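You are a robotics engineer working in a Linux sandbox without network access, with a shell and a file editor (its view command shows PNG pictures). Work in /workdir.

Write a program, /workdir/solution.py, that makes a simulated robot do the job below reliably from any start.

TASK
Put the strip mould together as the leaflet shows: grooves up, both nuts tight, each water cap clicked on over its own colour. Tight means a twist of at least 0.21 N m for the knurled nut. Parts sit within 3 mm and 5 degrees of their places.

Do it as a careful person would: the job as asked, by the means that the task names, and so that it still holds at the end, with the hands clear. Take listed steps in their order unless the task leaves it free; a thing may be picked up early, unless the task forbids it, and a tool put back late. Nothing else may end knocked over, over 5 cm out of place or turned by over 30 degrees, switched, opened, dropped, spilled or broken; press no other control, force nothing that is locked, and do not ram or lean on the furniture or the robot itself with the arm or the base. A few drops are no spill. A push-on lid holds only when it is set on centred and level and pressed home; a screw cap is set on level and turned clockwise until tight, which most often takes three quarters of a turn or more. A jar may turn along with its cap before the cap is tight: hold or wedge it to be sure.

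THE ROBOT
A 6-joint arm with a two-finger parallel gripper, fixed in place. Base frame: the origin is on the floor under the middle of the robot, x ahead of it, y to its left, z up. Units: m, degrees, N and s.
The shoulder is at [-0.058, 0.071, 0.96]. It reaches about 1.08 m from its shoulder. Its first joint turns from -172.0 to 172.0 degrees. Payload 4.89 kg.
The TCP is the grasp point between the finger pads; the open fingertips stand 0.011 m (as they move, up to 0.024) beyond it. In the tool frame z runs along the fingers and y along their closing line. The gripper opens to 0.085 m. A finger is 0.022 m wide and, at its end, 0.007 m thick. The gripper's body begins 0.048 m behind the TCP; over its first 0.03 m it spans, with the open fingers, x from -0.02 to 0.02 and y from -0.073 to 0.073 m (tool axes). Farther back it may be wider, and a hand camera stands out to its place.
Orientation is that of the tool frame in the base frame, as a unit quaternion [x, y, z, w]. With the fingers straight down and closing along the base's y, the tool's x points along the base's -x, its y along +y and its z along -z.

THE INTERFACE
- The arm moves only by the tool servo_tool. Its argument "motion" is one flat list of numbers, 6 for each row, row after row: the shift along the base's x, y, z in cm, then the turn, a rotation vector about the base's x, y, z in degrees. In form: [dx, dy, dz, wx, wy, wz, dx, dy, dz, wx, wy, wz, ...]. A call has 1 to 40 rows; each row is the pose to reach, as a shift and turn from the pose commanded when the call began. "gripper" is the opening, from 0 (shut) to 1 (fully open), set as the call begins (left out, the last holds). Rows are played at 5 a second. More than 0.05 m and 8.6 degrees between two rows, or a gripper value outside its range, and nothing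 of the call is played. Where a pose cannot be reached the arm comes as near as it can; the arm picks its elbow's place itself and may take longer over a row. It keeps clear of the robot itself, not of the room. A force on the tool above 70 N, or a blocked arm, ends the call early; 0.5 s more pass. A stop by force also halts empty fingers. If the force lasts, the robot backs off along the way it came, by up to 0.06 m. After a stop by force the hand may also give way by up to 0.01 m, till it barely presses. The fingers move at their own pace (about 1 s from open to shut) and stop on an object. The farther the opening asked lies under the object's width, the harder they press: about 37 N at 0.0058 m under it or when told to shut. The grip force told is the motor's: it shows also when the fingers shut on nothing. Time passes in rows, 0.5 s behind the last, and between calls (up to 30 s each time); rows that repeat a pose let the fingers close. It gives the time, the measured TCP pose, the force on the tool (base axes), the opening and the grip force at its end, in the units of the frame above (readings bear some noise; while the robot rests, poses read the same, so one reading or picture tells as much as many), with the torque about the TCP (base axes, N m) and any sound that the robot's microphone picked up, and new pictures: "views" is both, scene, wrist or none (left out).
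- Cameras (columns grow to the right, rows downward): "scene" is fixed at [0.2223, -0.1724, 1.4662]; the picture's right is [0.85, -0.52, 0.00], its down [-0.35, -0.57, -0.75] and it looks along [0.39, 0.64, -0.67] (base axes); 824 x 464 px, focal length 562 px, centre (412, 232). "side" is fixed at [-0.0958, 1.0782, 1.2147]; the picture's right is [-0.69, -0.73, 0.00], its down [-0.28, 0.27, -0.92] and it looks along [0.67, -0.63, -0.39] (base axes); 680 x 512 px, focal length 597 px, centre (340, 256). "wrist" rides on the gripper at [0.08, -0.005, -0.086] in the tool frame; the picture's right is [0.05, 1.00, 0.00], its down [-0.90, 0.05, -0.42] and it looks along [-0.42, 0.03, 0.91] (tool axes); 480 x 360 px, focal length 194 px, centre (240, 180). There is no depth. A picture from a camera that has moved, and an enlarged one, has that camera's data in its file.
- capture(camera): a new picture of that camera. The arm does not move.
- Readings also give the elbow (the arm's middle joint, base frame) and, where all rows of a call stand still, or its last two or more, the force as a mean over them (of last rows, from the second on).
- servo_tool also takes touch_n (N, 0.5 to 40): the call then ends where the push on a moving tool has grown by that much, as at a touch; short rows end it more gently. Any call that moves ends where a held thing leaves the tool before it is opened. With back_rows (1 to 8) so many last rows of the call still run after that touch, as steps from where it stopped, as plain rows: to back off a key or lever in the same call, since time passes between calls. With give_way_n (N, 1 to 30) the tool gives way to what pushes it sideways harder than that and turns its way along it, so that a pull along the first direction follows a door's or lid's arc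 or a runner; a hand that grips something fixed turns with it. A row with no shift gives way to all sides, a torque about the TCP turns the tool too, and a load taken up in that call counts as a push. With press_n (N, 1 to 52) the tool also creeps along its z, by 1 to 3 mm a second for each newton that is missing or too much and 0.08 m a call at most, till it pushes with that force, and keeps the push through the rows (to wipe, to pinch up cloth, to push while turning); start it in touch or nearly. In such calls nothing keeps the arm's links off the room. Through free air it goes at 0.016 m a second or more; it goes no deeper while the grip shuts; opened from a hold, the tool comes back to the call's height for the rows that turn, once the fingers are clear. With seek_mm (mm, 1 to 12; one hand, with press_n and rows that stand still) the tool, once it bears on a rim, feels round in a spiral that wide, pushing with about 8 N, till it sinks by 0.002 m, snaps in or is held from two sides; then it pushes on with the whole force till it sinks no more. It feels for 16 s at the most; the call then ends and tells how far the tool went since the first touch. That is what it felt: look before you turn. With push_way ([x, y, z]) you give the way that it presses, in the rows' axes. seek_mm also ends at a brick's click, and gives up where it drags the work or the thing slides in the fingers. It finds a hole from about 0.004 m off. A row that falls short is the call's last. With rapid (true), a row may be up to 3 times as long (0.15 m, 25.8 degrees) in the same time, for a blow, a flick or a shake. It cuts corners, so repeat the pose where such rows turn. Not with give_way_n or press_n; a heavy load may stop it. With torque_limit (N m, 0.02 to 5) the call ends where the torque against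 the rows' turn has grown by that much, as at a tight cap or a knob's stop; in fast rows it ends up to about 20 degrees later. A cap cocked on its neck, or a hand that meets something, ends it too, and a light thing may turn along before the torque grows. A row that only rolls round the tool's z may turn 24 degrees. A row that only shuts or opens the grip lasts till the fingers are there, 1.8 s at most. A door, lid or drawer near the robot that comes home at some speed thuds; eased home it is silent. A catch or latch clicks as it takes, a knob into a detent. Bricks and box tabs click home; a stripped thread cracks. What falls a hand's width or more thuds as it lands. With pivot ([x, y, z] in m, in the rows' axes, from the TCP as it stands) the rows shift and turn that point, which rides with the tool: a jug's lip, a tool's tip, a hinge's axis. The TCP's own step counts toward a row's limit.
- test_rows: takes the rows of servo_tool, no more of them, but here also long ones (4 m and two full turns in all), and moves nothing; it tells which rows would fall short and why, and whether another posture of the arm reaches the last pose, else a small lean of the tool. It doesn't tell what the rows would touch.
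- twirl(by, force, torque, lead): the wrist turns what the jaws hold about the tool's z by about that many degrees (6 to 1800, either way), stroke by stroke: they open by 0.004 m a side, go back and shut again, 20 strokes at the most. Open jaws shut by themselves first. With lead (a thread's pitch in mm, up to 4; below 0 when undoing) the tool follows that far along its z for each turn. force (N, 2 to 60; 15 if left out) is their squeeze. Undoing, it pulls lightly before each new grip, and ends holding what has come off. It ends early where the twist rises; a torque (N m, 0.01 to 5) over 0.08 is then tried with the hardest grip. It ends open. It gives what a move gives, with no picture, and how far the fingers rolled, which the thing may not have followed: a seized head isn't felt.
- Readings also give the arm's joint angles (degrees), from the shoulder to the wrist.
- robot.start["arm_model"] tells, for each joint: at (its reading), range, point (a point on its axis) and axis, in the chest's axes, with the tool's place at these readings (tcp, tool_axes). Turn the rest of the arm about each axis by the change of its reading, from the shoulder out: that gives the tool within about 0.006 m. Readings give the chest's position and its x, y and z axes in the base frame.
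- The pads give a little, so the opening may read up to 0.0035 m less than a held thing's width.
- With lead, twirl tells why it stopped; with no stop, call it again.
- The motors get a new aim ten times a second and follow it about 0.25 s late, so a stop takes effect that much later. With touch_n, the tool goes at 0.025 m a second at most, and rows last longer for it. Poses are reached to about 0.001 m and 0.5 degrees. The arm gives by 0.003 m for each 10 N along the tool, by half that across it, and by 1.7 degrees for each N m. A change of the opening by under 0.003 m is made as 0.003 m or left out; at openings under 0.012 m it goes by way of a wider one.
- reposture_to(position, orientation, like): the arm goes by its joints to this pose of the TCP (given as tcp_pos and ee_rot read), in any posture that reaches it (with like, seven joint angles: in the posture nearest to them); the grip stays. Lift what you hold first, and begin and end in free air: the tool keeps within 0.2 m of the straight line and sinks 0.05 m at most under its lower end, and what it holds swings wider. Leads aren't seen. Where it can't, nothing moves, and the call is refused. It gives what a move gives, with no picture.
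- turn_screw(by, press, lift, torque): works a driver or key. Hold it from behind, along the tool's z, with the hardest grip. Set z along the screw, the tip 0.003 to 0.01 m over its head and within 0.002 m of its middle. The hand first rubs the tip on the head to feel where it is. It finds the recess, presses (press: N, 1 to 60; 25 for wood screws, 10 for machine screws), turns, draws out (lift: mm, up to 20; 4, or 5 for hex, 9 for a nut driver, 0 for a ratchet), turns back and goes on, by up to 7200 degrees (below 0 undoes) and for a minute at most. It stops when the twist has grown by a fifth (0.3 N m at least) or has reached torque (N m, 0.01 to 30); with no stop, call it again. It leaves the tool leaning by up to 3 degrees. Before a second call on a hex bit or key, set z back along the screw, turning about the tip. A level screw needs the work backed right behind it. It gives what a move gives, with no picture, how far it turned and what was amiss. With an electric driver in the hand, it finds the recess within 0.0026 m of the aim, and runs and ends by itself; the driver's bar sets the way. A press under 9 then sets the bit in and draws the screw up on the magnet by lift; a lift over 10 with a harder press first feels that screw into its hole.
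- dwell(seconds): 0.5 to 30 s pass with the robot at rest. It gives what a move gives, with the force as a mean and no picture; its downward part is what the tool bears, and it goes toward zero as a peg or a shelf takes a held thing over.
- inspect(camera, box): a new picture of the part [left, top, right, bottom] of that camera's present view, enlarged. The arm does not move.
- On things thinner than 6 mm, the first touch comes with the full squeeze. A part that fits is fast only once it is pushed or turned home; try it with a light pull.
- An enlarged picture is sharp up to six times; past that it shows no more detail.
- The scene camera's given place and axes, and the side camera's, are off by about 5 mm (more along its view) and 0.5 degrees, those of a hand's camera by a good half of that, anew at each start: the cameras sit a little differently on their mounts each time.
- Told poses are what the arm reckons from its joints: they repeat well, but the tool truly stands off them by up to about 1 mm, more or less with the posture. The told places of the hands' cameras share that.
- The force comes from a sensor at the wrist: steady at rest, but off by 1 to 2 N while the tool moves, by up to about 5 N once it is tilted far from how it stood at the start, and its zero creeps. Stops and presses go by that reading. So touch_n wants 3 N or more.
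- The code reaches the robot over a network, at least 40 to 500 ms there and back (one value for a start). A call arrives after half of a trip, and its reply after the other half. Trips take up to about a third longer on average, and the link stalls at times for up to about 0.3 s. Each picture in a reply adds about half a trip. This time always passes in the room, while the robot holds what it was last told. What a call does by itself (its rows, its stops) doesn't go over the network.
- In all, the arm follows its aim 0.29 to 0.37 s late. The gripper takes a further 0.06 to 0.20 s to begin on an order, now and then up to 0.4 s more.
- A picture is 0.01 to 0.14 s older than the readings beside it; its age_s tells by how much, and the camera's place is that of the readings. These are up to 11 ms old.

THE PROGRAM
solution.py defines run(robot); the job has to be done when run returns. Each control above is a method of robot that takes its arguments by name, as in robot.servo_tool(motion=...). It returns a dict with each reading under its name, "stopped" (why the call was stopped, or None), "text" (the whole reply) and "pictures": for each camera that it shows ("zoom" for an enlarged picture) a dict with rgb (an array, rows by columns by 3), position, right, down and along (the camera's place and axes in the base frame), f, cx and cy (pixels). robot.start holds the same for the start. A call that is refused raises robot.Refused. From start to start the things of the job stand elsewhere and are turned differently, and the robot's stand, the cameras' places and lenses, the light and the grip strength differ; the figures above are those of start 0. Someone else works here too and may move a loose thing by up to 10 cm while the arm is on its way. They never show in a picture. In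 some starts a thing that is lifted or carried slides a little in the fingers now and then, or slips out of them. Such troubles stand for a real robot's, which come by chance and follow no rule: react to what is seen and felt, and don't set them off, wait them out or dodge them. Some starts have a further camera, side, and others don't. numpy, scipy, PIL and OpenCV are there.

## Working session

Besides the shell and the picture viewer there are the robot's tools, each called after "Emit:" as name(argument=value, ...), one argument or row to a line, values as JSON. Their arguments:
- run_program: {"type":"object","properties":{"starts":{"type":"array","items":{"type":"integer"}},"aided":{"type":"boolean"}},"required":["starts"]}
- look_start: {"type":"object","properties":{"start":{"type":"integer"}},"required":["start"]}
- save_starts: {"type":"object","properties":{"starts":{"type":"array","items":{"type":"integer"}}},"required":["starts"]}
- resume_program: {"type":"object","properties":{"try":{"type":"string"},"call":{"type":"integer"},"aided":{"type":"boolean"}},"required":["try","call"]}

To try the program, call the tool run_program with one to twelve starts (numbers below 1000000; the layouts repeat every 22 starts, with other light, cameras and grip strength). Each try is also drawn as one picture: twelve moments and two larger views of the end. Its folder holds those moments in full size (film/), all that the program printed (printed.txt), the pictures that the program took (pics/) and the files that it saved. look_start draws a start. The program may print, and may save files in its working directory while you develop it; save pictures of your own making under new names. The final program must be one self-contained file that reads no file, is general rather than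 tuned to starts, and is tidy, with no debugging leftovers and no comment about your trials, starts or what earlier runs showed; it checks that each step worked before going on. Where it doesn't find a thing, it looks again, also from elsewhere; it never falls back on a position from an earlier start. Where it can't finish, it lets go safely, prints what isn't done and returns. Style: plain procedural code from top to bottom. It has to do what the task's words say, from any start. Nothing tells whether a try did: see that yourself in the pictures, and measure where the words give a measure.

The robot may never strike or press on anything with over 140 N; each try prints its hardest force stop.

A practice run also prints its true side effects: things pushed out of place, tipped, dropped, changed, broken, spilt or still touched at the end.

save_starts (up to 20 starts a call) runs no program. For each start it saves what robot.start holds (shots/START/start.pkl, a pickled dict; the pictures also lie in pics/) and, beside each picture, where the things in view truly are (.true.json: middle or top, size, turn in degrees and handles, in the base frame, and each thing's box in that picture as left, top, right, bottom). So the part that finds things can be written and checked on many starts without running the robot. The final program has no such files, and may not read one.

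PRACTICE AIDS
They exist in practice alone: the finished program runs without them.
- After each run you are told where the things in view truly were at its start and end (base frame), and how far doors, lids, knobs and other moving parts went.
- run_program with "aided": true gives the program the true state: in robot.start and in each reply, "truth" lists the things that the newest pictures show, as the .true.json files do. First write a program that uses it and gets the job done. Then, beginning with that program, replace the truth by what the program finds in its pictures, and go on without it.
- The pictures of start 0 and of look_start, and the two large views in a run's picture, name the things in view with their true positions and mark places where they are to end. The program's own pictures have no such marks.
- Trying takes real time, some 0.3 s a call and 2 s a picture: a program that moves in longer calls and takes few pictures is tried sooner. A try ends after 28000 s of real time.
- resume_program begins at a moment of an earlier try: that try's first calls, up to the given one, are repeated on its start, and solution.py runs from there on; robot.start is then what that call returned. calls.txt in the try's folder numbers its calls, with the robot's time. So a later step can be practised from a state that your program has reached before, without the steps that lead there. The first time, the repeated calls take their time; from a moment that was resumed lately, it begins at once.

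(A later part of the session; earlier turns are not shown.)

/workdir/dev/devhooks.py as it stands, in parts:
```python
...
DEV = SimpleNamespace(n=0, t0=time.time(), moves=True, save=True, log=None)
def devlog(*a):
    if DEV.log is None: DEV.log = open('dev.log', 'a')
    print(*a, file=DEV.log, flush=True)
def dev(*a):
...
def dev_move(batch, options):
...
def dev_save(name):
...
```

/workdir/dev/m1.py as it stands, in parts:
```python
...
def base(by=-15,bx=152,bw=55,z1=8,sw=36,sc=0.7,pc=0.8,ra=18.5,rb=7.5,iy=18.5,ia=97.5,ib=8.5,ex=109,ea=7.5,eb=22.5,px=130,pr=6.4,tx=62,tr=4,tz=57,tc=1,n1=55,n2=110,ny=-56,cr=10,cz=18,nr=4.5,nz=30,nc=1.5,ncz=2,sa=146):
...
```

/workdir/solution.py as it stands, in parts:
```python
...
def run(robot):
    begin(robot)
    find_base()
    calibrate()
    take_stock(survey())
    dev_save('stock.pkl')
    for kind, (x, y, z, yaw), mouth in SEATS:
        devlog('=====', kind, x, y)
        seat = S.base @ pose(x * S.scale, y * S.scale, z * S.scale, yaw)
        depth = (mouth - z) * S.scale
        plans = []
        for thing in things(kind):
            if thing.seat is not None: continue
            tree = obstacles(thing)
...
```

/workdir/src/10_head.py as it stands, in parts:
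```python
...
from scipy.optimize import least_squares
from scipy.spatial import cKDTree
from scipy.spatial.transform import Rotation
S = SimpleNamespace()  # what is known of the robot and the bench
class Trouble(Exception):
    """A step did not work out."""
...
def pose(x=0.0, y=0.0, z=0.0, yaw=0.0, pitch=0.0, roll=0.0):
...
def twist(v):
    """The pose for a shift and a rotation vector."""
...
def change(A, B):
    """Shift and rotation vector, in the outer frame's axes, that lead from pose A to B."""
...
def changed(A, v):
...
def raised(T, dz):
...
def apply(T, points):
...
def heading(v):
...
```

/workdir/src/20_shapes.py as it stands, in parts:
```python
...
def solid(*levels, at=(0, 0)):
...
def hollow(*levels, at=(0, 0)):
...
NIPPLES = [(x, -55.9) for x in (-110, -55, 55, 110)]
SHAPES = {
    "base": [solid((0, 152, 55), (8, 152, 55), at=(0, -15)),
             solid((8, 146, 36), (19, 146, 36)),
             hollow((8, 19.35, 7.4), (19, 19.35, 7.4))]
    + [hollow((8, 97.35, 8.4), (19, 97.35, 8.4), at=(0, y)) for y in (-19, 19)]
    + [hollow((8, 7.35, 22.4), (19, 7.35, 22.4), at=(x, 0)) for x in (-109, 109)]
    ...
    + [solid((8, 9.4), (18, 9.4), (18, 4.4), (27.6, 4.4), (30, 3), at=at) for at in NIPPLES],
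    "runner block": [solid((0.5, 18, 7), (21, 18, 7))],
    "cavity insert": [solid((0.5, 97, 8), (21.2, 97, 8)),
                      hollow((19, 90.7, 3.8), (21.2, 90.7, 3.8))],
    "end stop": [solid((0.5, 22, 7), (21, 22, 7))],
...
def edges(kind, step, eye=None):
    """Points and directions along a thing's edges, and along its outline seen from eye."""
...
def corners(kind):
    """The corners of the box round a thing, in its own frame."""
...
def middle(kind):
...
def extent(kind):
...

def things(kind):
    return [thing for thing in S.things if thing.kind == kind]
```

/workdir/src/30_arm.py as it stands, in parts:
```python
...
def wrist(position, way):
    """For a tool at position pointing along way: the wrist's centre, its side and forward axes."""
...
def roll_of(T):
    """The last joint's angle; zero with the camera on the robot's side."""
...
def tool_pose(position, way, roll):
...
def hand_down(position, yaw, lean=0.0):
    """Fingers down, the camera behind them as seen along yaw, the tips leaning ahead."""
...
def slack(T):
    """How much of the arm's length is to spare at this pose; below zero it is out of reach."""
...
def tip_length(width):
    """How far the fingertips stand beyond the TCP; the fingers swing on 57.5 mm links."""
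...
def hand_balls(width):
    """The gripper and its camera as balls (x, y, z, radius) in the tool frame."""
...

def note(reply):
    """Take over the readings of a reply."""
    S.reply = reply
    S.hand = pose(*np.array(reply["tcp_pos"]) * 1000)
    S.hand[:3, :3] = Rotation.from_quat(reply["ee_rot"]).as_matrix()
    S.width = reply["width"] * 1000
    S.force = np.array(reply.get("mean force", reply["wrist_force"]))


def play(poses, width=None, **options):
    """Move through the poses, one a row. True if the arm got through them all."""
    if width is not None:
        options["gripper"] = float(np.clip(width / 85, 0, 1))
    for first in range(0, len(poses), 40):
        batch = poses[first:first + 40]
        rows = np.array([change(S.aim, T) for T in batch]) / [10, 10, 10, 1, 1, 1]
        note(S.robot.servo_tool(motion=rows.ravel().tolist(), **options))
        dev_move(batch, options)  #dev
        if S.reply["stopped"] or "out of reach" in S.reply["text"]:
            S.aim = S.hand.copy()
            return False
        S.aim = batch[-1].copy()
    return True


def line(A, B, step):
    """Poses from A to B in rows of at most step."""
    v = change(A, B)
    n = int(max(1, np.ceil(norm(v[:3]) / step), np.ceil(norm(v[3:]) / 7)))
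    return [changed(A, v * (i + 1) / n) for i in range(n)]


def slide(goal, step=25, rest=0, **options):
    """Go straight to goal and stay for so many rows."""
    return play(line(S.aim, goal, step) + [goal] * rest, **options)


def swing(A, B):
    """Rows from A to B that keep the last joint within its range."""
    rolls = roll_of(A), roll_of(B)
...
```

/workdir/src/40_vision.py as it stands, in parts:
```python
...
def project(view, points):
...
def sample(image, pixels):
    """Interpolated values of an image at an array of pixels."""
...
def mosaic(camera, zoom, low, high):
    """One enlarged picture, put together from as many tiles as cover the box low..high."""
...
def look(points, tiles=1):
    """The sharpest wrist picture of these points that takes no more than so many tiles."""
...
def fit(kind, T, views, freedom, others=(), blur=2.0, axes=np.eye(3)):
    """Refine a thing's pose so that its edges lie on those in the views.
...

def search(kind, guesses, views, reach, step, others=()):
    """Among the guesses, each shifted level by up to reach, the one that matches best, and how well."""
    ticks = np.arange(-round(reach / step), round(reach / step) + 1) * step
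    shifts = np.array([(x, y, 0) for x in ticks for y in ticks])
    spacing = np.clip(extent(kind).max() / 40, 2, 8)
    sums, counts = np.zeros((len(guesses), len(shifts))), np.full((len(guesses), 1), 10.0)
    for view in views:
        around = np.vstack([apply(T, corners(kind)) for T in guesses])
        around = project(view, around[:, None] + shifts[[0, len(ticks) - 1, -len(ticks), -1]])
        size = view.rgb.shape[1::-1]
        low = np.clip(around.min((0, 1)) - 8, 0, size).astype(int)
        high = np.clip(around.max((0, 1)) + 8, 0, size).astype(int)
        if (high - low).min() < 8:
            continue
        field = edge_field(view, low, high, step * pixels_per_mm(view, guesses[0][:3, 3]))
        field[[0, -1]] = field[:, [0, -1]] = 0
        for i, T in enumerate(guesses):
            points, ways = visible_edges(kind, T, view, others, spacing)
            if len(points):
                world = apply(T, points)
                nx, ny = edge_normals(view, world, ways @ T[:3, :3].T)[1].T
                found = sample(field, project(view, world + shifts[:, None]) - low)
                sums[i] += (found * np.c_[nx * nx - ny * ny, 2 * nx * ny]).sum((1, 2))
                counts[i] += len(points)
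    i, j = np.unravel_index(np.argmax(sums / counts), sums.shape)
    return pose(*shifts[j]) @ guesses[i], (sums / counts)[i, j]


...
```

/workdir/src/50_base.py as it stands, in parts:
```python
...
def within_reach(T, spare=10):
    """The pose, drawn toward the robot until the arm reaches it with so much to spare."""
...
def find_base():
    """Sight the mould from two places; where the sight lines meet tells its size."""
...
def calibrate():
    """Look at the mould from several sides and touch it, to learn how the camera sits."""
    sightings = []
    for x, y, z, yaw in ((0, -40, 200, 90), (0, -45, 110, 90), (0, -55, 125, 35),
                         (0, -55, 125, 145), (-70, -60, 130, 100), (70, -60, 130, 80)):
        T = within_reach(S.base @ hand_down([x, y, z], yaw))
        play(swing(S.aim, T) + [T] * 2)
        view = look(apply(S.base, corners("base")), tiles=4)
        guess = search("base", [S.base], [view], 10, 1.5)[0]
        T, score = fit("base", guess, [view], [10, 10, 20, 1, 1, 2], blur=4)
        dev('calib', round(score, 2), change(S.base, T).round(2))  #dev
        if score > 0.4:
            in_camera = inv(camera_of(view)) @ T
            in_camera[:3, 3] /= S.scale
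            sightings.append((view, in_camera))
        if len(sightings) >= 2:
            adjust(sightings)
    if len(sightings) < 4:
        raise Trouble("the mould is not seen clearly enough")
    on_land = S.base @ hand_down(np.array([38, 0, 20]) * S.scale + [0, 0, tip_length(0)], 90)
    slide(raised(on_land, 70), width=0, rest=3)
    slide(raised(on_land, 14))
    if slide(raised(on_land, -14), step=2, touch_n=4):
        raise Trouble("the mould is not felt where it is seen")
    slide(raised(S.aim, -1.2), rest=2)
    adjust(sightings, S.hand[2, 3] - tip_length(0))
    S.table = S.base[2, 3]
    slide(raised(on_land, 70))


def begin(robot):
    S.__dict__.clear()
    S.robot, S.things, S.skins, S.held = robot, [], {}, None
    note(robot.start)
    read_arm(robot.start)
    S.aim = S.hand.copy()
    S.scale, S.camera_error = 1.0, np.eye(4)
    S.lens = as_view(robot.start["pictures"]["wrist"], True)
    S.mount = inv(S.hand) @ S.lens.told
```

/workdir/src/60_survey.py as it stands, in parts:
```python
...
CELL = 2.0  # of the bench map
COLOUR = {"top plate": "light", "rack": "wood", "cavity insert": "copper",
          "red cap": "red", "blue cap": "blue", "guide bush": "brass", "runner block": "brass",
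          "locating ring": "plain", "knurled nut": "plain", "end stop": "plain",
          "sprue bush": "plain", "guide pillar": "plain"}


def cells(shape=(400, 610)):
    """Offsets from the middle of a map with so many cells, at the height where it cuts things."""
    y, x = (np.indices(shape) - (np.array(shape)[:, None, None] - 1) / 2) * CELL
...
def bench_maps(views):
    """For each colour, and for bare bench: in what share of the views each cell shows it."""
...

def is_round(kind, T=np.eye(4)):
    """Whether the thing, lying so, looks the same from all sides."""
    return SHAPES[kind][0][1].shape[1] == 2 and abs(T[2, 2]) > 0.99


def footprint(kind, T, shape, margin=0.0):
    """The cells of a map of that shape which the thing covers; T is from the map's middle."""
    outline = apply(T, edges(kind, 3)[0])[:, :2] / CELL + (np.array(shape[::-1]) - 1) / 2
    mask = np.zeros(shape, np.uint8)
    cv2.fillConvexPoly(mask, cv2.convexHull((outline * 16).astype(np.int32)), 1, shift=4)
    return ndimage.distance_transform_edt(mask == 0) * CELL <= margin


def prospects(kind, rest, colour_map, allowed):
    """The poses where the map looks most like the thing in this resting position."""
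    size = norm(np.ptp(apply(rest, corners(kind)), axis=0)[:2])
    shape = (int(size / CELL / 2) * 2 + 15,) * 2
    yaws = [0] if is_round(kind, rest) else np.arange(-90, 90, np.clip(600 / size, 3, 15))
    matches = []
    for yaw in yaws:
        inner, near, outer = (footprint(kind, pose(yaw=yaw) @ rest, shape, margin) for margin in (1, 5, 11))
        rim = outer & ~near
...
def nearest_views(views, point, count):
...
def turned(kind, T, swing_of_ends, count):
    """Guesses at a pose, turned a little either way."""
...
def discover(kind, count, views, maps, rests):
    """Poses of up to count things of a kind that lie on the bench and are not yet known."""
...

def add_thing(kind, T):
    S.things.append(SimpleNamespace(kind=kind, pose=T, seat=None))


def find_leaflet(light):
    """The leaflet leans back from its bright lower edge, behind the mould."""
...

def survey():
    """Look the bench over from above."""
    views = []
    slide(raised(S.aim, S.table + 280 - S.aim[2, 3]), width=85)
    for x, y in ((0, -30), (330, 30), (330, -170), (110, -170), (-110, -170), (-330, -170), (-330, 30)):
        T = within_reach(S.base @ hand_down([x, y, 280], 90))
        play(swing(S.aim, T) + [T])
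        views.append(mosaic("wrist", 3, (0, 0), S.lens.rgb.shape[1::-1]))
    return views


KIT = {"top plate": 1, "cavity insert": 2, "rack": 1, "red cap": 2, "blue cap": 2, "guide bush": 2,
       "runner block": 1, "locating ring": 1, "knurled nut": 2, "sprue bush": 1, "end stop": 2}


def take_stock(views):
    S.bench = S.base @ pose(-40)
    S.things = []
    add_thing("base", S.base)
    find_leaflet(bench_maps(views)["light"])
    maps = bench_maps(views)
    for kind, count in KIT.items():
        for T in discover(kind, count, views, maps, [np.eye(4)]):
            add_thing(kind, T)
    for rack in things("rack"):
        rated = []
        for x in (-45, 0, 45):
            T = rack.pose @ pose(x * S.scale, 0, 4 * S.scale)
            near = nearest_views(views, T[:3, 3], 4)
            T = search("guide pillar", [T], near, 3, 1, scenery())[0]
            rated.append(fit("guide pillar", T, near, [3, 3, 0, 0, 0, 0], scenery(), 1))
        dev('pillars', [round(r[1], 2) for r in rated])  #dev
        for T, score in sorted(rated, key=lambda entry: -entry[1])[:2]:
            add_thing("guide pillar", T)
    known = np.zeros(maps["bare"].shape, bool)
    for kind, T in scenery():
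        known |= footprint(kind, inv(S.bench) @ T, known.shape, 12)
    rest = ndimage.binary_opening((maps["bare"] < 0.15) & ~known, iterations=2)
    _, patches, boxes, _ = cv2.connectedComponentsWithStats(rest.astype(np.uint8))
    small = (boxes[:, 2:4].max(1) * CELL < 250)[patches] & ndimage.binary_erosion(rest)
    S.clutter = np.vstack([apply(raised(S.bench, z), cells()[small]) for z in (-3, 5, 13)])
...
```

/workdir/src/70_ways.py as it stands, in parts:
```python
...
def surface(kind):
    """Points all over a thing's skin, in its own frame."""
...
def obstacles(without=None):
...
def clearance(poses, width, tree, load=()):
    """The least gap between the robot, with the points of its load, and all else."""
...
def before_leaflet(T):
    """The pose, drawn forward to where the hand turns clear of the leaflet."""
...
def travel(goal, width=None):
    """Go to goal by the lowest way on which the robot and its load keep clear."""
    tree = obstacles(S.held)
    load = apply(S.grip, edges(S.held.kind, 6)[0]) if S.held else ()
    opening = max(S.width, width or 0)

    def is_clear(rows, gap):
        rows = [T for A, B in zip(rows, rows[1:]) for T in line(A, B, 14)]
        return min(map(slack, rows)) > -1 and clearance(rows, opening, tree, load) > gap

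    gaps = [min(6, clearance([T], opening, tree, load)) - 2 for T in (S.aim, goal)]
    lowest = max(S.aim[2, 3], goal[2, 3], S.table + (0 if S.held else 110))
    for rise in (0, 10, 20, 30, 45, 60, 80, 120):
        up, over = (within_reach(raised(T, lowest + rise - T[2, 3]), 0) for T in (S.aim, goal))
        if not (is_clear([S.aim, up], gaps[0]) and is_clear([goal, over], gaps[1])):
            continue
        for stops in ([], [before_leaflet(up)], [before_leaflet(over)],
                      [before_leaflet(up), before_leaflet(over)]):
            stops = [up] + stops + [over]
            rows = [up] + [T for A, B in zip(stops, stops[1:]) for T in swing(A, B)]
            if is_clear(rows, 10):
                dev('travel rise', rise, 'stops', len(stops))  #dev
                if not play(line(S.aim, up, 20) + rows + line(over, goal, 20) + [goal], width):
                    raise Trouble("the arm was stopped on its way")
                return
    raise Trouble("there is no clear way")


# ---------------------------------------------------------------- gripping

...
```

View /tmp/a.png

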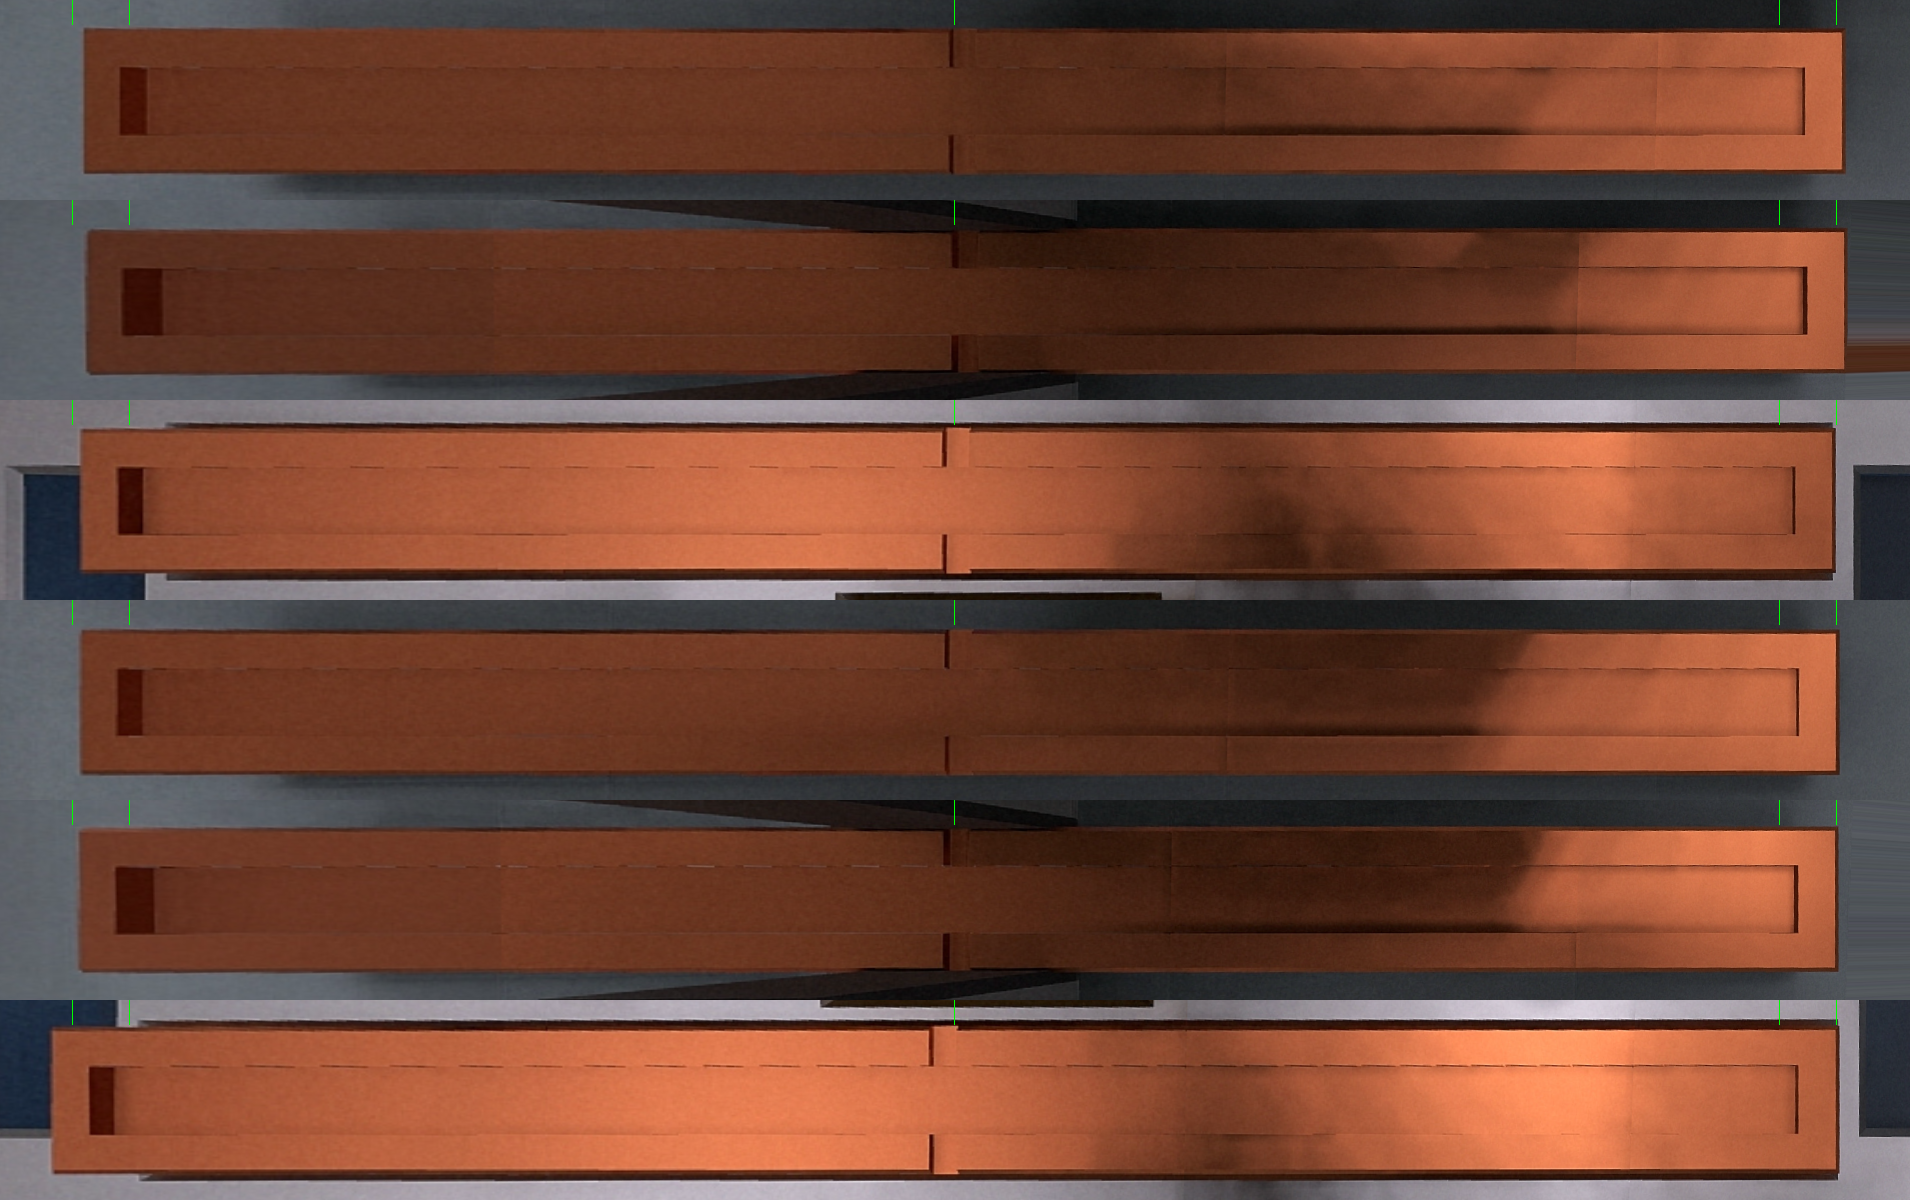

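```bash
cd /workdir && python3 - <<'EOF'
p='src/20_shapes.py'; s=open(p).read()
s=s.replace("hollow((19, 90.7, 3.8), (21.2, 90.7, 3.8))","hollow((20, 92.5, 3.7), (21.6, 92.5, 3.7))").replace("(21.2, 97, 8)","(21.6, 97, 8)")
s=s.replace('''"runner block": [solid((0.5, 18, 7), (21, 18, 7))],''','''"runner block": [solid((0.5, 18, 7), (21.2, 18, 7)), hollow((20, 2, 7), (21.2, 2, 7))],''')
s=s.replace('''def things(kind):''','''def is_round(kind, T=np.eye(4)):
    """Whether the thing, lying so, looks the same from all sides."""
    return SHAPES[kind][0][1].shape[1] == 2 and abs(T[2, 2]) > 0.99


def resting(kind, T):
    """The thing turned as in T, standing on the plane z = 0 with its middle over the origin."""
    turn = pose(*-T[:3, 3]) @ T
    foot = 0 if T[2, 2] > 0.99 else apply(turn, edges(kind, 2)[0])[:, 2].min()
    return pose(*-apply(turn, middle(kind))[:2], -foot) @ turn


def scenery(without=None):
    return [(thing.kind, thing.pose) for thing in S.things if thing is not without]


def add_thing(kind, T):
    S.things.append(SimpleNamespace(kind=kind, pose=T, fitted=kind == "base"))


def things(kind):''')
open(p,'w').write(s)

p='src/30_arm.py'; s=open(p).read()
a=s.index('def note(reply)'); b=s.index('def line(A')
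s=s[:a]+'''def note(reply):
    """Take over the readings of a reply."""
    S.reply = reply
    S.hand = pose(*np.array(reply["tcp_pos"]) * 1000)
    S.hand[:3, :3] = Rotation.from_quat(reply["ee_rot"]).as_matrix()
    S.width = reply["width"] * 1000
    S.force = np.array(reply.get("mean force", reply["wrist_force"]))
    S.clicked |= any(row.startswith("heard") and ("snap" in row or "click" in row)
                     for row in reply["text"].splitlines())


def play(poses, width=None, **options):
    """Move through the poses, one a row. True if the arm got through them all.

    Rows count from the commanded pose, which the robot does not tell; S.aim keeps track of it.
    """
    if width is not None:
        options["gripper"] = float(np.clip(width / 85, 0, 1))
    for first in range(0, len(poses), 40):
        batch = poses[first:first + 40]
        rows = np.array([change(S.aim, T) for T in batch])
        note(S.robot.servo_tool(motion=(rows / [10, 10, 10, 1, 1, 1]).ravel().tolist(), **options))
        dev_move(batch, options)  #dev
        if "on the row's line" in S.reply["text"] and "touch_n" in options:
            way = rows[-1, :3]
            S.aim = changed(S.aim, rows[-1] * (change(S.aim, S.hand)[:3] @ way) / (way @ way + 1e-9))
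            return False
        if S.reply["stopped"] or "out of reach" in S.reply["text"]:
            S.aim, S.steady = S.hand.copy(), 0
            return False
        S.aim = batch[-1].copy()
        if norm(S.force) < 8 and "touch_n" not in options:
            off = change(S.aim, S.hand)
            S.steady = 1 if norm(off[:3]) > 3 or norm(off[3:]) > 2 else min(S.steady + 1, 20)
            S.aim = changed(S.aim, off / S.steady)
    return True


'''+s[b:]
open(p,'w').write(s)

p='src/40_vision.py'; s=open(p).read()
s=s.replace('''def search(kind, guesses, views, reach, step, others=()):
    """Among the guesses, each shifted level by up to reach, the one that matches best, and how well."""''','''def search(kind, guesses, views, reach, step, others=(), plane=np.eye(3)[:2]):
    """The best match among the guesses, each shifted in a plane by up to reach, and its score."""''')
s=s.replace("shifts = np.array([(x, y, 0) for x in ticks for y in ticks])","shifts = np.array(list(product(ticks, ticks))) @ plane")
open(p,'w').write(s)

p='src/50_base.py'; s=open(p).read()
s=s.replace("    note(robot.start)\n","    S.clicked, S.steady = False, 1\n    note(robot.start)\n")
s=s.replace('''    S.table = S.base[2, 3]
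''','''    S.table, S.bench = S.base[2, 3], S.base @ pose(-40)
    add_thing("base", S.base)
''')
open(p,'w').write(s)

p='src/60_survey.py'; s=open(p).read()
import re
def cut(s,name):
    a=s.index('def '+name+'('); m=re.search(r'\n\n\n(?=\S)',s[a:]); b=a+m.end() if m else len(s)
    return s[:a]+s[b:]
for n in ('is_round','scenery','add_thing','take_stock','survey'): s=cut(s,n)
a=s.index('KIT = {'); s=s[:a]
s=s.replace('''"guide pillar": "plain"}
''','''"guide pillar": "plain"}
KIT = {"top plate": 1, "cavity insert": 2, "rack": 1, "red cap": 2, "blue cap": 2, "guide bush": 2,
       "runner block": 1, "locating ring": 1, "knurled nut": 2, "sprue bush": 1, "end stop": 2,
       "guide pillar": 2}
''')
s+='''def survey():
    """Look the bench over from above, each time from somewhat other places."""
    spread, ahead = [(1, 0), (1.25, 35), (0.8, -35)][S.surveys % 3]
    S.surveys += 1
    views = []
    if S.surveys > 1:
        travel(within_reach(raised(before_leaflet(S.aim), S.table + 200 - S.aim[2, 3])))
    slide(within_reach(raised(S.aim, S.table + 280 - S.aim[2, 3])), width=85)
    for x, y in ((330, 30), (330, -170), (110, -170), (-110, -170), (-330, -170), (-330, 30), (0, -30)):
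        T = within_reach(S.bench @ hand_down([40 + x * spread, y + ahead, 280], 90))
        play(swing(S.aim, T) + [T])
        views.append(mosaic("wrist", 3, (0, 0), S.lens.rgb.shape[1::-1]))
    return views


def move_base(T):
    """Take T as the mould's pose; what is fitted to it goes along."""
    for thing in S.things:
        if thing.fitted:
            thing.pose = T @ inv(S.base) @ thing.pose
    S.base = T


def follow_base(views):
    """Make sure where the mould stands."""
    views = nearest_views(views, S.base[:3, 3], 3)
    on_it = [(thing.kind, inv(S.base) @ thing.pose) for thing in S.things[1:] if thing.fitted]
    for most, reach, step in ((1, 4, 1), (40, 130, 5)):
        guesses = [S.base @ pose(yaw=yaw) for yaw in np.linspace(-most, most, most + 3)]
        T = search("base", guesses, views, reach, step)[0]
        T = search("base", turned("base", T, 4, 7), views, 5, 1)[0]
        T, score = fit("base", T, views, [3, 3, 0, 0, 0, 2], [(kind, T @ U) for kind, U in on_it], 1)
        dev('follow base', score, change(S.base, T))  #dev
        if score > 0.35:
            return move_base(T)
    raise Trouble("the mould is not found again")


def find_pillars(views):
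    for rack in things("rack"):
        rated = []
        for x in (-45, 0, 45):
            T = rack.pose @ pose(x * S.scale, 0, 4 * S.scale)
            near = nearest_views(views, T[:3, 3], 4)
            T = search("guide pillar", [T], near, 3, 1, scenery())[0]
            rated.append(fit("guide pillar", T, near, [3, 3, 0, 0, 0, 0], scenery(), 1))
        dev('pillars', [round(float(r[1]), 2) for r in rated])  #dev
        for T, score in sorted(rated, key=lambda entry: -entry[1])[:lacking("guide pillar")]:
            if score > 0.33:
                add_thing("guide pillar", T)


def lacking(kind):
    return KIT[kind] - len(things(kind))


def take_stock(views):
    """Find the mould, the leaflet, the loose parts and whatever else lies about."""
    S.things = [thing for thing in S.things if thing.fitted]
    follow_base(views)
    find_leaflet(bench_maps(views)["light"])
    maps = bench_maps(views)
    for rolls in ([0], [90, -90, 180]):
        for kind in filter(lacking, KIT):
            if kind == "guide pillar" and rolls == [0]:
                find_pillars(views)
            rests = [resting(kind, pose(roll=roll)) for roll in rolls]
            for T in discover(kind, lacking(kind), views, maps, rests) if lacking(kind) else ():
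                add_thing(kind, T)
    known = np.zeros(maps["bare"].shape, bool)
    for kind, T in scenery():
        known |= footprint(kind, inv(S.bench) @ T, known.shape, 12)
    rest = ndimage.binary_opening((maps["bare"] < 0.15) & ~known, iterations=2)
    _, patches, boxes, _ = cv2.connectedComponentsWithStats(rest.astype(np.uint8))
    small = (boxes[:, 2:4].max(1) * CELL < 250)[patches] & ndimage.binary_erosion(rest)
    S.clutter = np.vstack([apply(raised(S.bench, z), cells()[small]) for z in (-3, 5, 13)])
    S.ground += [thing.pose[:2, 3] for thing in S.things]
    dev('STOCK lacking', {kind: lacking(kind) for kind in KIT if lacking(kind)}, [(t.kind, round(t.pose[2, 2], 1)) for t in S.things[2:] if t.pose[2, 2] < 0.99 and t.kind != 'leaflet'])  #dev


'''
open(p,'w').write(s)
p='src/50_base.py'; s=open(p).read()
s=s.replace("S.clicked, S.steady = False, 1","S.clicked, S.steady, S.surveys, S.ground = False, 1, 0, []")
open(p,'w').write(s)

p='src/70_ways.py'; s=open(p).read()
a=s.index('# ---------------------------------------------------------------- gripping'); s=s[:a]
s=s.replace('''    lowest = max(S.aim[2, 3], goal[2, 3], S.table + (0 if S.held else 110))
''','''    lowest = S.table + 110
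    if S.held:
        lowest = S.table + 27 + max(T[2, 3] - apply(T, load)[:, 2].min() for T in (S.aim, goal))
    lowest = max(S.aim[2, 3], goal[2, 3], lowest)
''')
open(p,'w').write(s)
p='src/10_head.py'; s=open(p).read()
s=s.replace("from scipy.spatial import cKDTree","from scipy.spatial import Delaunay, cKDTree")
open(p,'w').write(s)
EOF
cat > src/80_grip.py <<'EOF'
# ---------------------------------------------------------------- gripping

# Height of the fingertips over a part's foot when it is held for putting in.
GRIP_HEIGHT = {"runner block": 13.5, "cavity insert": 15, "end stop": 13.5, "guide pillar": 35,
               "top plate": 1.5, "guide bush": 12.5, "sprue bush": 12.5, "locating ring": 1.5,
               "knurled nut": 4, "red cap": 4, "blue cap": 4}
EITHER_WAY_UP = ("end stop", "guide pillar", "top plate", "locating ring")


def grips(kind, T, lean=0.0, height=None, shift=0.0):
    """Hand poses, each with the width it shuts on, that take the thing lying at T."""
    centre, skin = apply(T, middle(kind)), apply(T, edges(kind, 2)[0])
    height = GRIP_HEIGHT[kind] * S.scale if height is None else height
    height += T[2, 3] - resting(kind, T)[2, 3] + 11 * abs(np.sin(np.radians(lean)))
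    level_axis = T[:3, 0 if abs(T[2, 2]) > 0.99 or not is_round(kind) and abs(T[2, 0]) < 0.9 else 2]
    found = []
    for yaw in heading(level_axis) + np.arange(0, 360, 15 if is_round(kind, T) else 90):
        H = hand_down(apply(pose(*centre[:2], height, yaw), [shift, 0, 0]), yaw, lean)
        width = np.ptp(skin @ H[:3, 1])
        if width < 70:
            found.append((H @ pose(z=-tip_length(width)), width))
    return found


def bite(kind, grip, width):
    """How far the pads reach over the thing when it sits so in the hand."""
    skin = apply(grip, surface(kind))
    touched = skin[(abs(skin[:, 1]) > width / 2 - 1) & (abs(skin[:, 0]) < 11) & (skin[:, 2] < tip_length(width))]
    return norm(np.ptp(touched[:, [0, 2]], axis=0)) if len(touched) else 0.0


def room_for(H, width, tree):
    """How freely the hand, so far open, comes to H and leaves it; below zero if it cannot."""
    way = [H, H @ pose(z=-15), H @ pose(z=-50), raised(H, 20), raised(H, 42)]
    return clearance(way, width, tree) if all(slack(T) > 1 for T in way) else -100.0


def ease(H, width, tree):
    """A mark for a hand pose: room counts most, then an unwound wrist."""
    room = room_for(H, width, tree)
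    return min(room, 8) - abs(roll_of(H)) / 100 if room > 0.5 else -np.inf


def picture_of(kind, T, margin):
    box = corners(kind)
    return look(apply(T, box + np.sign(box - middle(kind)) * margin), 1 if extent(kind).max() < 100 else 4)


def is_there(thing, reach):
    """Look at a thing where it is thought to be; if it is there, take over its exact pose."""
    kind, T, others = thing.kind, thing.pose, scenery(thing)
    views = [picture_of(kind, T, reach)]
    T = search(kind, turned(kind, T, reach / 2, 7), views, reach, 0.75, others)[0]
    T, score = fit(kind, T, views, [3, 3, 0, 0, 0, 0 if is_round(kind, T) else 5], others, 1)
    dev('there', kind, score, change(inv(S.base) @ thing.pose, inv(S.base) @ T).round(2))  #dev
    if score > 0.28:
        thing.pose = T
    return score > 0.28


def sight_load():
    """See how the part sits in the fingers."""
    kind, axes, others = S.held.kind, S.hand[:3, :3], scenery(S.held)
    T = S.hand @ S.grip
    views = [picture_of(kind, T, 5)]
    spin = 0 if is_round(kind, S.grip) else 1
    kept, kept_score = fit(kind, T, views, [0.5, 0.5, 0.02, 0.5, 0.05, spin], others, 0.5, axes)
    pads = S.hand @ pose(z=tip_length(S.width) - 5)
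    guesses = [pads @ pose(pitch=tilt) @ inv(pads) @ T
               for tilt in np.linspace(-1, 1, 13) * (24 if extent(kind).max() < 100 else 9)]
    T = search(kind, guesses, views, 9, 0.75, others, axes.T[[0, 2]])[0]
    T, score = fit(kind, T, views, [2, 1, 3, 1, 4, spin], others, 1, axes)
    dev('load', kind, kept_score, change(S.grip, inv(S.hand) @ kept).round(2), score, change(S.grip, inv(S.hand) @ T).round(2))  #dev
    if max(score, kept_score) < 0.28:
        raise Trouble(f"the {kind} is not seen in the fingers")
    S.grip = inv(S.hand) @ (T if score > kept_score + 0.12 else kept)


def pick(thing, H, width, skew=0.0):
    """Take the thing with the hand at H, or skewed from there to gain reach."""
    kind, wanted = thing.kind, inv(H) @ thing.pose
    about = pose(*apply(wanted, middle(kind)) * [0, 0, 1])
    skewed = about @ pose(roll=skew) @ inv(about)
    travel(H @ skewed @ pose(z=-50), width + 12 + abs(skew) / 3)
    if not is_there(thing, 6):
        raise Trouble(f"the {kind} is not where it was")
    H = thing.pose @ inv(wanted) @ skewed
    if not slide(H, step=5, touch_n=6):
        raise Trouble("the fingers met something")
    play([H], width=0)
    if abs(S.width - width + 1) > 3.5:
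        let_go(12)
        raise Trouble(f"the fingers did not shut on the {kind}")
    grip = inv(S.hand @ inv(skewed)) @ thing.pose
    grip[1, 3] -= apply(grip, middle(kind))[1]
    if not skew:
        thing.pose = S.hand @ grip
        is_there(thing, 2)
        grip = inv(S.hand) @ thing.pose
    S.held, S.grip = thing, grip
    dev('grip', S.width - width, change(wanted, S.grip).round(2))  #dev
    if not slide(raised(S.aim, 18 if kind == "guide pillar" else 8), step=4):
        raise Trouble(f"the {kind} did not come along")


def let_go(by=8):
    play([S.aim], width=S.width + by)
    if S.held:
        S.held.pose = S.hand @ S.grip
    S.held = None


def back_off(by=45):
    slide(within_reach(S.aim @ pose(z=-by), 0), step=12, rest=1)


def free_spot(thing, rest, grip, width):
    """The nearest pose on the bench where the held thing can be left, and gripped again with ease."""
    kind, tree = thing.kind, obstacles(thing)
    spots = apply(raised(S.bench, -7), cells()[::8, ::8].reshape(-1, 3))
    spots = spots[(Delaunay(S.ground).find_simplex(spots[:, :2]) >= 0)
                  & (tree.query(spots + [0, 0, 7])[0] > 32)]
    skin = edges(kind, 6)[0]
    for spot in sorted(spots, key=lambda spot: norm(spot - thing.pose[:3, 3])):
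        if slack(tool_pose(spot + [0, 0, 100], np.array([0, 0, -1]), 0)) < 12:
            continue
        rated = []
        for yaw in range(0, 360, 20):
            T = pose(*spot, yaw) @ rest
            points = apply(T, skin)
            inside = Delaunay(S.ground).find_simplex((points[:, :2] + spot[:2]) / 2).min() >= 0
            if inside and tree.query(points)[0].min() > 10 and room_for(T @ inv(grip), width + 10, tree) > 5:
                rated.append((abs(roll_of(T @ inv(grip)) - roll_of(thing.pose @ inv(grip))), T))
        for _, T in sorted(rated, key=lambda entry: entry[0]):
            if any(room_for(H, w + 12, tree) > 6 for H, w in grips(kind, T)):
                return T
    raise Trouble("there is no free spot on the bench")


def set_down(T):
    """Stand the held part on the bench at T."""
    thing = S.held
    travel(raised(T, 27) @ inv(S.grip))
    sight_load()
    slide(raised(T, 24) @ inv(S.grip))
    slide(raised(T, -1.5) @ inv(S.grip), step=3, touch_n=5)
    if (S.hand @ S.grip)[2, 3] > T[2, 3] + 5:
        raise Trouble(f"the {thing.kind} met something")
    let_go(10)
    thing.pose = T
    back_off()


def bring_round(thing):
    """Set a part that lies too far out, hemmed in or on the wrong face down anew."""
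    kind, T, tree = thing.kind, thing.pose, obstacles(thing)
    upright = T[2, 2] > 0.99
    shifts = (0, -15, -30) if extent(kind).max() > 100 else (0, 4, 8, -4)
    for lean, skew, shift in sorted(
            product(range(-48, 49, 8), (0, 8, -8, 16, -16, 24, -24), shifts),
            key=lambda way: (way[0] / 30) ** 2 + abs(way[1]) / 8 + (way[2] / 20) ** 2):
        height = 1.5 + 0.3 * abs(skew)
        rated = []
        for H, width in grips(kind, T, lean, height, shift * np.sign(lean)):
            grip = inv(H) @ T
            about = pose(*apply(grip, middle(kind)) * [0, 0, 1])
            mark = ease(H @ about @ pose(roll=skew) @ inv(about), width + 12 + abs(skew) / 3, tree)
            if mark > -np.inf and bite(kind, grip, width) > 5:
                tipped = T if upright else H @ pose(pitch=90 * np.sign(lean)) @ grip
                if upright or abs(lean) >= 40 and tipped[2, 2] > T[2, 2] + 0.5:
                    rated.append((mark, H, width, resting(kind, tipped)))
        for mark, H, width, rest in sorted(rated, key=lambda entry: -entry[0]):
            balls = hand_balls(width)
            if (apply(rest @ inv(T) @ H, balls[:, :3])[:, 2] - balls[:, 3]).min() > 1:
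                spot = free_spot(thing, rest, inv(H) @ T, width)
                dev('bring', kind, lean, skew, shift, mark, roll_of(H), (inv(S.base) @ T)[:2, 3].round(), (inv(S.base) @ spot)[:2, 3].round())  #dev
                pick(thing, H, width, skew)
                return set_down(spot)
    raise Trouble(f"the {kind} cannot be gripped")


EOF
cat > src/90_job.py <<'EOF'
# ---------------------------------------------------------------- putting in

# How far a part goes down from where it first meets its guide, and how far short of its
# seat it may stop and yet be caught by the guide.
TRAVEL = {"runner block": (12, 9), "cavity insert": (12, 9.5), "end stop": (12, 9), "guide pillar": (12, 6),
          "top plate": (35, 12), "guide bush": (34, 7.5), "sprue bush": (11, 7.5), "locating ring": (11, 6.5),
          "knurled nut": (15, 12), "red cap": (12, 7), "blue cap": (12, 7)}


def direct_plan(kind, seat):
    """The loose part and the grip with which it goes straight to its seat, if there is one."""
    for lean in (0,) if kind == "knurled nut" else (0, 6, -6, 12, -12):
        plans = []
        for thing in things(kind):
            if thing.fitted or thing.pose[2, 2] < 0.99:
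                continue
            tree = obstacles(thing)
            early = 9 if kind == "cavity insert" else 2
            starts = [(ease(H, w + 12, tree), H, w) for H, w in grips(kind, thing.pose, lean)]
            ends = [(ease(raised(H, early), w + 8, tree), H, w) for H, w in grips(kind, seat, lean)]
            for (first, H, width), (second, goal, other_width) in product(starts, ends):
                if first + second > -np.inf and abs(width - other_width) < 2:
                    plans.append((first + second, thing, H, width, goal @ inv(H) @ thing.pose))
        if plans:
            dev('plan', lean, max(plan[0] for plan in plans))  #dev
            return max(plans, key=lambda plan: plan[0])[1:]


def sight_base(point):
    """See exactly where the mould is, round a point of it."""
    view = look(point + np.array(list(product((-70, 70), (-70, 70), (0,)))), 4)
    S.held.pose = S.hand @ S.grip
    others = scenery(S.things[0])
    T = search("base", [S.base], [view], 3, 0.75, others)[0]
    T, score = fit("base", T, [view], [2, 2, 0.02, 0, 0, 0.3], others, 1)
    dev('base', score, change(np.eye(4), inv(S.base) @ T).round(2))  #dev
    if score < 0.28:
        raise Trouble("the mould is not where it was")
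    move_base(raised(T, S.table - T[2, 3]))


def lower_in(place):
    """Lower the held part into its place on the mould; returns how far short it stopped."""
    kind = S.held.kind
    depth, caught = np.array(TRAVEL[kind]) * S.scale
    for nudge in ((0, 0), (0, 0), (1.2, 0), (-1.2, 0), (0, 1.2), (0, -1.2), (2.4, 0), (-2.4, 0)):
        sight_load()
        sight_base((S.base @ place)[:3, 3])
        goal = S.base @ place @ inv(S.grip) @ pose(*nudge)
        end = -2.0
        if kind == "cavity insert":  # a finger comes down over the runner block
            end = S.table + 30.5 * S.scale - apply(goal, [0, 0, tip_length(S.width)])[2] + 11 * abs(goal[2, 0])
        slide(raised(goal, depth + 3))
        slide(raised(goal, end), step=2, touch_n=10)
        short = S.hand[2, 3] - goal[2, 3]
        dev('LOWERED', kind, nudge, change(inv(S.base) @ goal, inv(S.base) @ S.hand).round(2))  #dev
        if short < caught:
            return short
        slide(raised(goal, depth + 5), step=6, rest=1)
    raise Trouble(f"the {kind} does not go in")


def press(thing, force):
    """Press a part down with the fingertips; returns how high it then stands over its seat."""
    width = {"guide bush": 16, "locating ring": 27}.get(thing.kind, 0) * S.scale
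    top = apply(thing.pose, [0, 0, corners(thing.kind)[:, 2].max() + 0.4])
    tree = obstacles(thing)
    yaws = heading(thing.pose[:, 0]) + np.arange(0, 360, 15 if is_round(thing.kind) else 180)
    H = max((hand_down(top + [0, 0, 0.1 * abs(lean)], yaw, lean) @ pose(z=-tip_length(width))
             for yaw in yaws for lean in (0, 6, -6, 12, -12)),
            key=lambda H: ease(raised(H, 8), width, tree) - norm(change(S.aim, H)[3:]) / 100 - 50 * abs(H[2, 0]))
    back_off(35)
    play(swing(S.aim, raised(H, 22)) + [raised(H, 22)] * 3, width)
    slide(raised(H, -1 - force / 3), step=2, touch_n=force)
    height = S.hand[2, 3] - H[2, 3]
    dev('PRESSED', thing.kind, force, height, S.clicked)  #dev
    slide(raised(H, 12), step=6)
    return height


def tighten():
    """Run the nut down its stud until it takes the twist."""
    for _ in range(7):
        note(S.robot.twirl(by=1800, force=20, torque=0.35, lead=1.5))
        S.aim, S.steady = S.hand.copy(), 0
        dev_move([S.aim], {})  #dev
        if S.reply["stopped"]:
            break
    S.held = None
    return "torque asked for" in S.reply["text"]


def is_seated(thing):
    """Whether the picture shows the part down in its seat."""
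    kind, others = thing.kind, scenery(thing)
    views = [picture_of(kind, thing.pose, 6)]
    T = search(kind, [raised(thing.pose, z) for z in range(0, 16)], views, 0.75, 0.75, others)[0]
    T, score = fit(kind, T, views, [0.05, 0.05, 5, 0, 0, 0 if is_round(kind) else 1], others, 1)
    dev('seated', kind, score, change(inv(S.base) @ thing.pose, inv(S.base) @ T).round(2))  #dev
    return score > 0.3 and abs(T[2, 3] - thing.pose[2, 3]) < 2


def put_in(kind, place):
    """Fetch a part of this kind and fit it in its place on the mould."""
    plan = direct_plan(kind, S.base @ place)
    for _ in range(3):
        loose = [thing for thing in things(kind) if not thing.fitted]
        if plan is None and loose:
            bring_round(min(loose, key=lambda thing: norm(thing.pose[:3, 3] - S.shoulder)))
            plan = direct_plan(kind, S.base @ place)
    if plan is None:
        raise Trouble(f"no {kind} is at hand")
    thing, H, width, seat = plan
    place = inv(S.base) @ seat
    pick(thing, H, width)
    travel(raised(seat, TRAVEL[kind][0] * S.scale + 8) @ inv(S.grip))
    S.clicked = False
    short = lower_in(place)
    done = True
    if kind == "knurled nut":
        done = tighten()
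    else:
        let_go()
    thing.pose = S.base @ place
    if kind.endswith("cap"):
        for force in (25, 38, 52):
            if not S.clicked:
                press(thing, force)
        done = S.clicked
    elif kind != "knurled nut" and short > 1.5:
        done = any(press(thing, force) < 1.2 for force in (15, 30, 45))
    back_off()
    if not (is_seated(thing) and done):
        raise Trouble(f"the {kind} is not home")
    thing.fitted = True


def steps(views):
    """The leaflet's steps: each part with its place on the mould."""
    places = [("runner block", 0, 0, 8), ("cavity insert", 0, 19, 8), ("cavity insert", 0, -19, 8),
              ("end stop", -109, 0, 8), ("end stop", 109, 0, 8),
              ("guide pillar", -130, 0, 8), ("guide pillar", 130, 0, 8), ("top plate", 0, 0, 30),
              ("guide bush", -130, 0, 31), ("guide bush", 130, 0, 31), ("sprue bush", 0, 0, 31),
              ("locating ring", 0, 0, 42), ("knurled nut", -62, 0, 42), ("knurled nut", 62, 0, 42)]
    for x, y in NIPPLES:
        collar = apply(S.base, [apply(pose(x, y, 18, yaw), [7, 0, 0]) * S.scale for yaw in range(0, 360, 30)])
        red, _, blue = np.median([sample(view.rgb, project(view, collar))
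                                  for view in nearest_views(views, collar[0], 3)], axis=(0, 1))
        places.append(("red cap" if red > blue else "blue cap", x, y, 18.5))
    return [(kind, pose(*np.array(at) * S.scale, yaw=90 * (kind == "end stop"))) for kind, *at in places]


def get_clear():
    """After a mishap: leave what is still held on the bench and lift the hand."""
    if S.held and S.width > 5:
        slide(within_reach(raised(S.aim, 10), 0))
        set_down(free_spot(S.held, resting(S.held.kind, pose()), S.grip, S.width))
    else:
        S.held = None
        back_off(30)


def run(robot):
    begin(robot)
    find_base()
    calibrate()
    views = survey()
    take_stock(views)
    dev_save('stock.pkl')  #dev
    to_do = steps(views)
    to_do = dev_steps(to_do)  #dev
    mishaps = 0
    while to_do and mishaps < 3:
        try:
            devlog('=====', to_do[0][0], to_do[0][1][:2, 3].round())  #dev
            if mishaps:
                get_clear()
                take_stock(survey())
            put_in(*to_do[0])
            to_do, mishaps = to_do[1:], 0
        except Trouble as trouble:
            devlog('TROUBLE', trouble)  #dev
            mishaps += 1
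    if to_do:
        print("Not done:", ", ".join(kind for kind, _ in to_do))
    else:
        travel(within_reach(S.base @ hand_down([0, -100, 200], 90)))
EOF
cat >> dev/devhooks.py <<'EOF'
def dev_steps(to_do):
    return [s for s in to_do if not (DEV.skip_nuts and s[0] == 'knurled nut')]
DEV.skip_nuts = False
EOF
cat > build.sh <<'EOF'
#!/bin/sh
# build.sh [extra dev file]
cd /workdir && (cat src/[1-9]0*.py; echo; echo; cat dev/devhooks.py $1) > solution.py && python3 -m py_compile solution.py
EOF
chmod +x build.sh; ./build.sh
```

```text
(no output)
```

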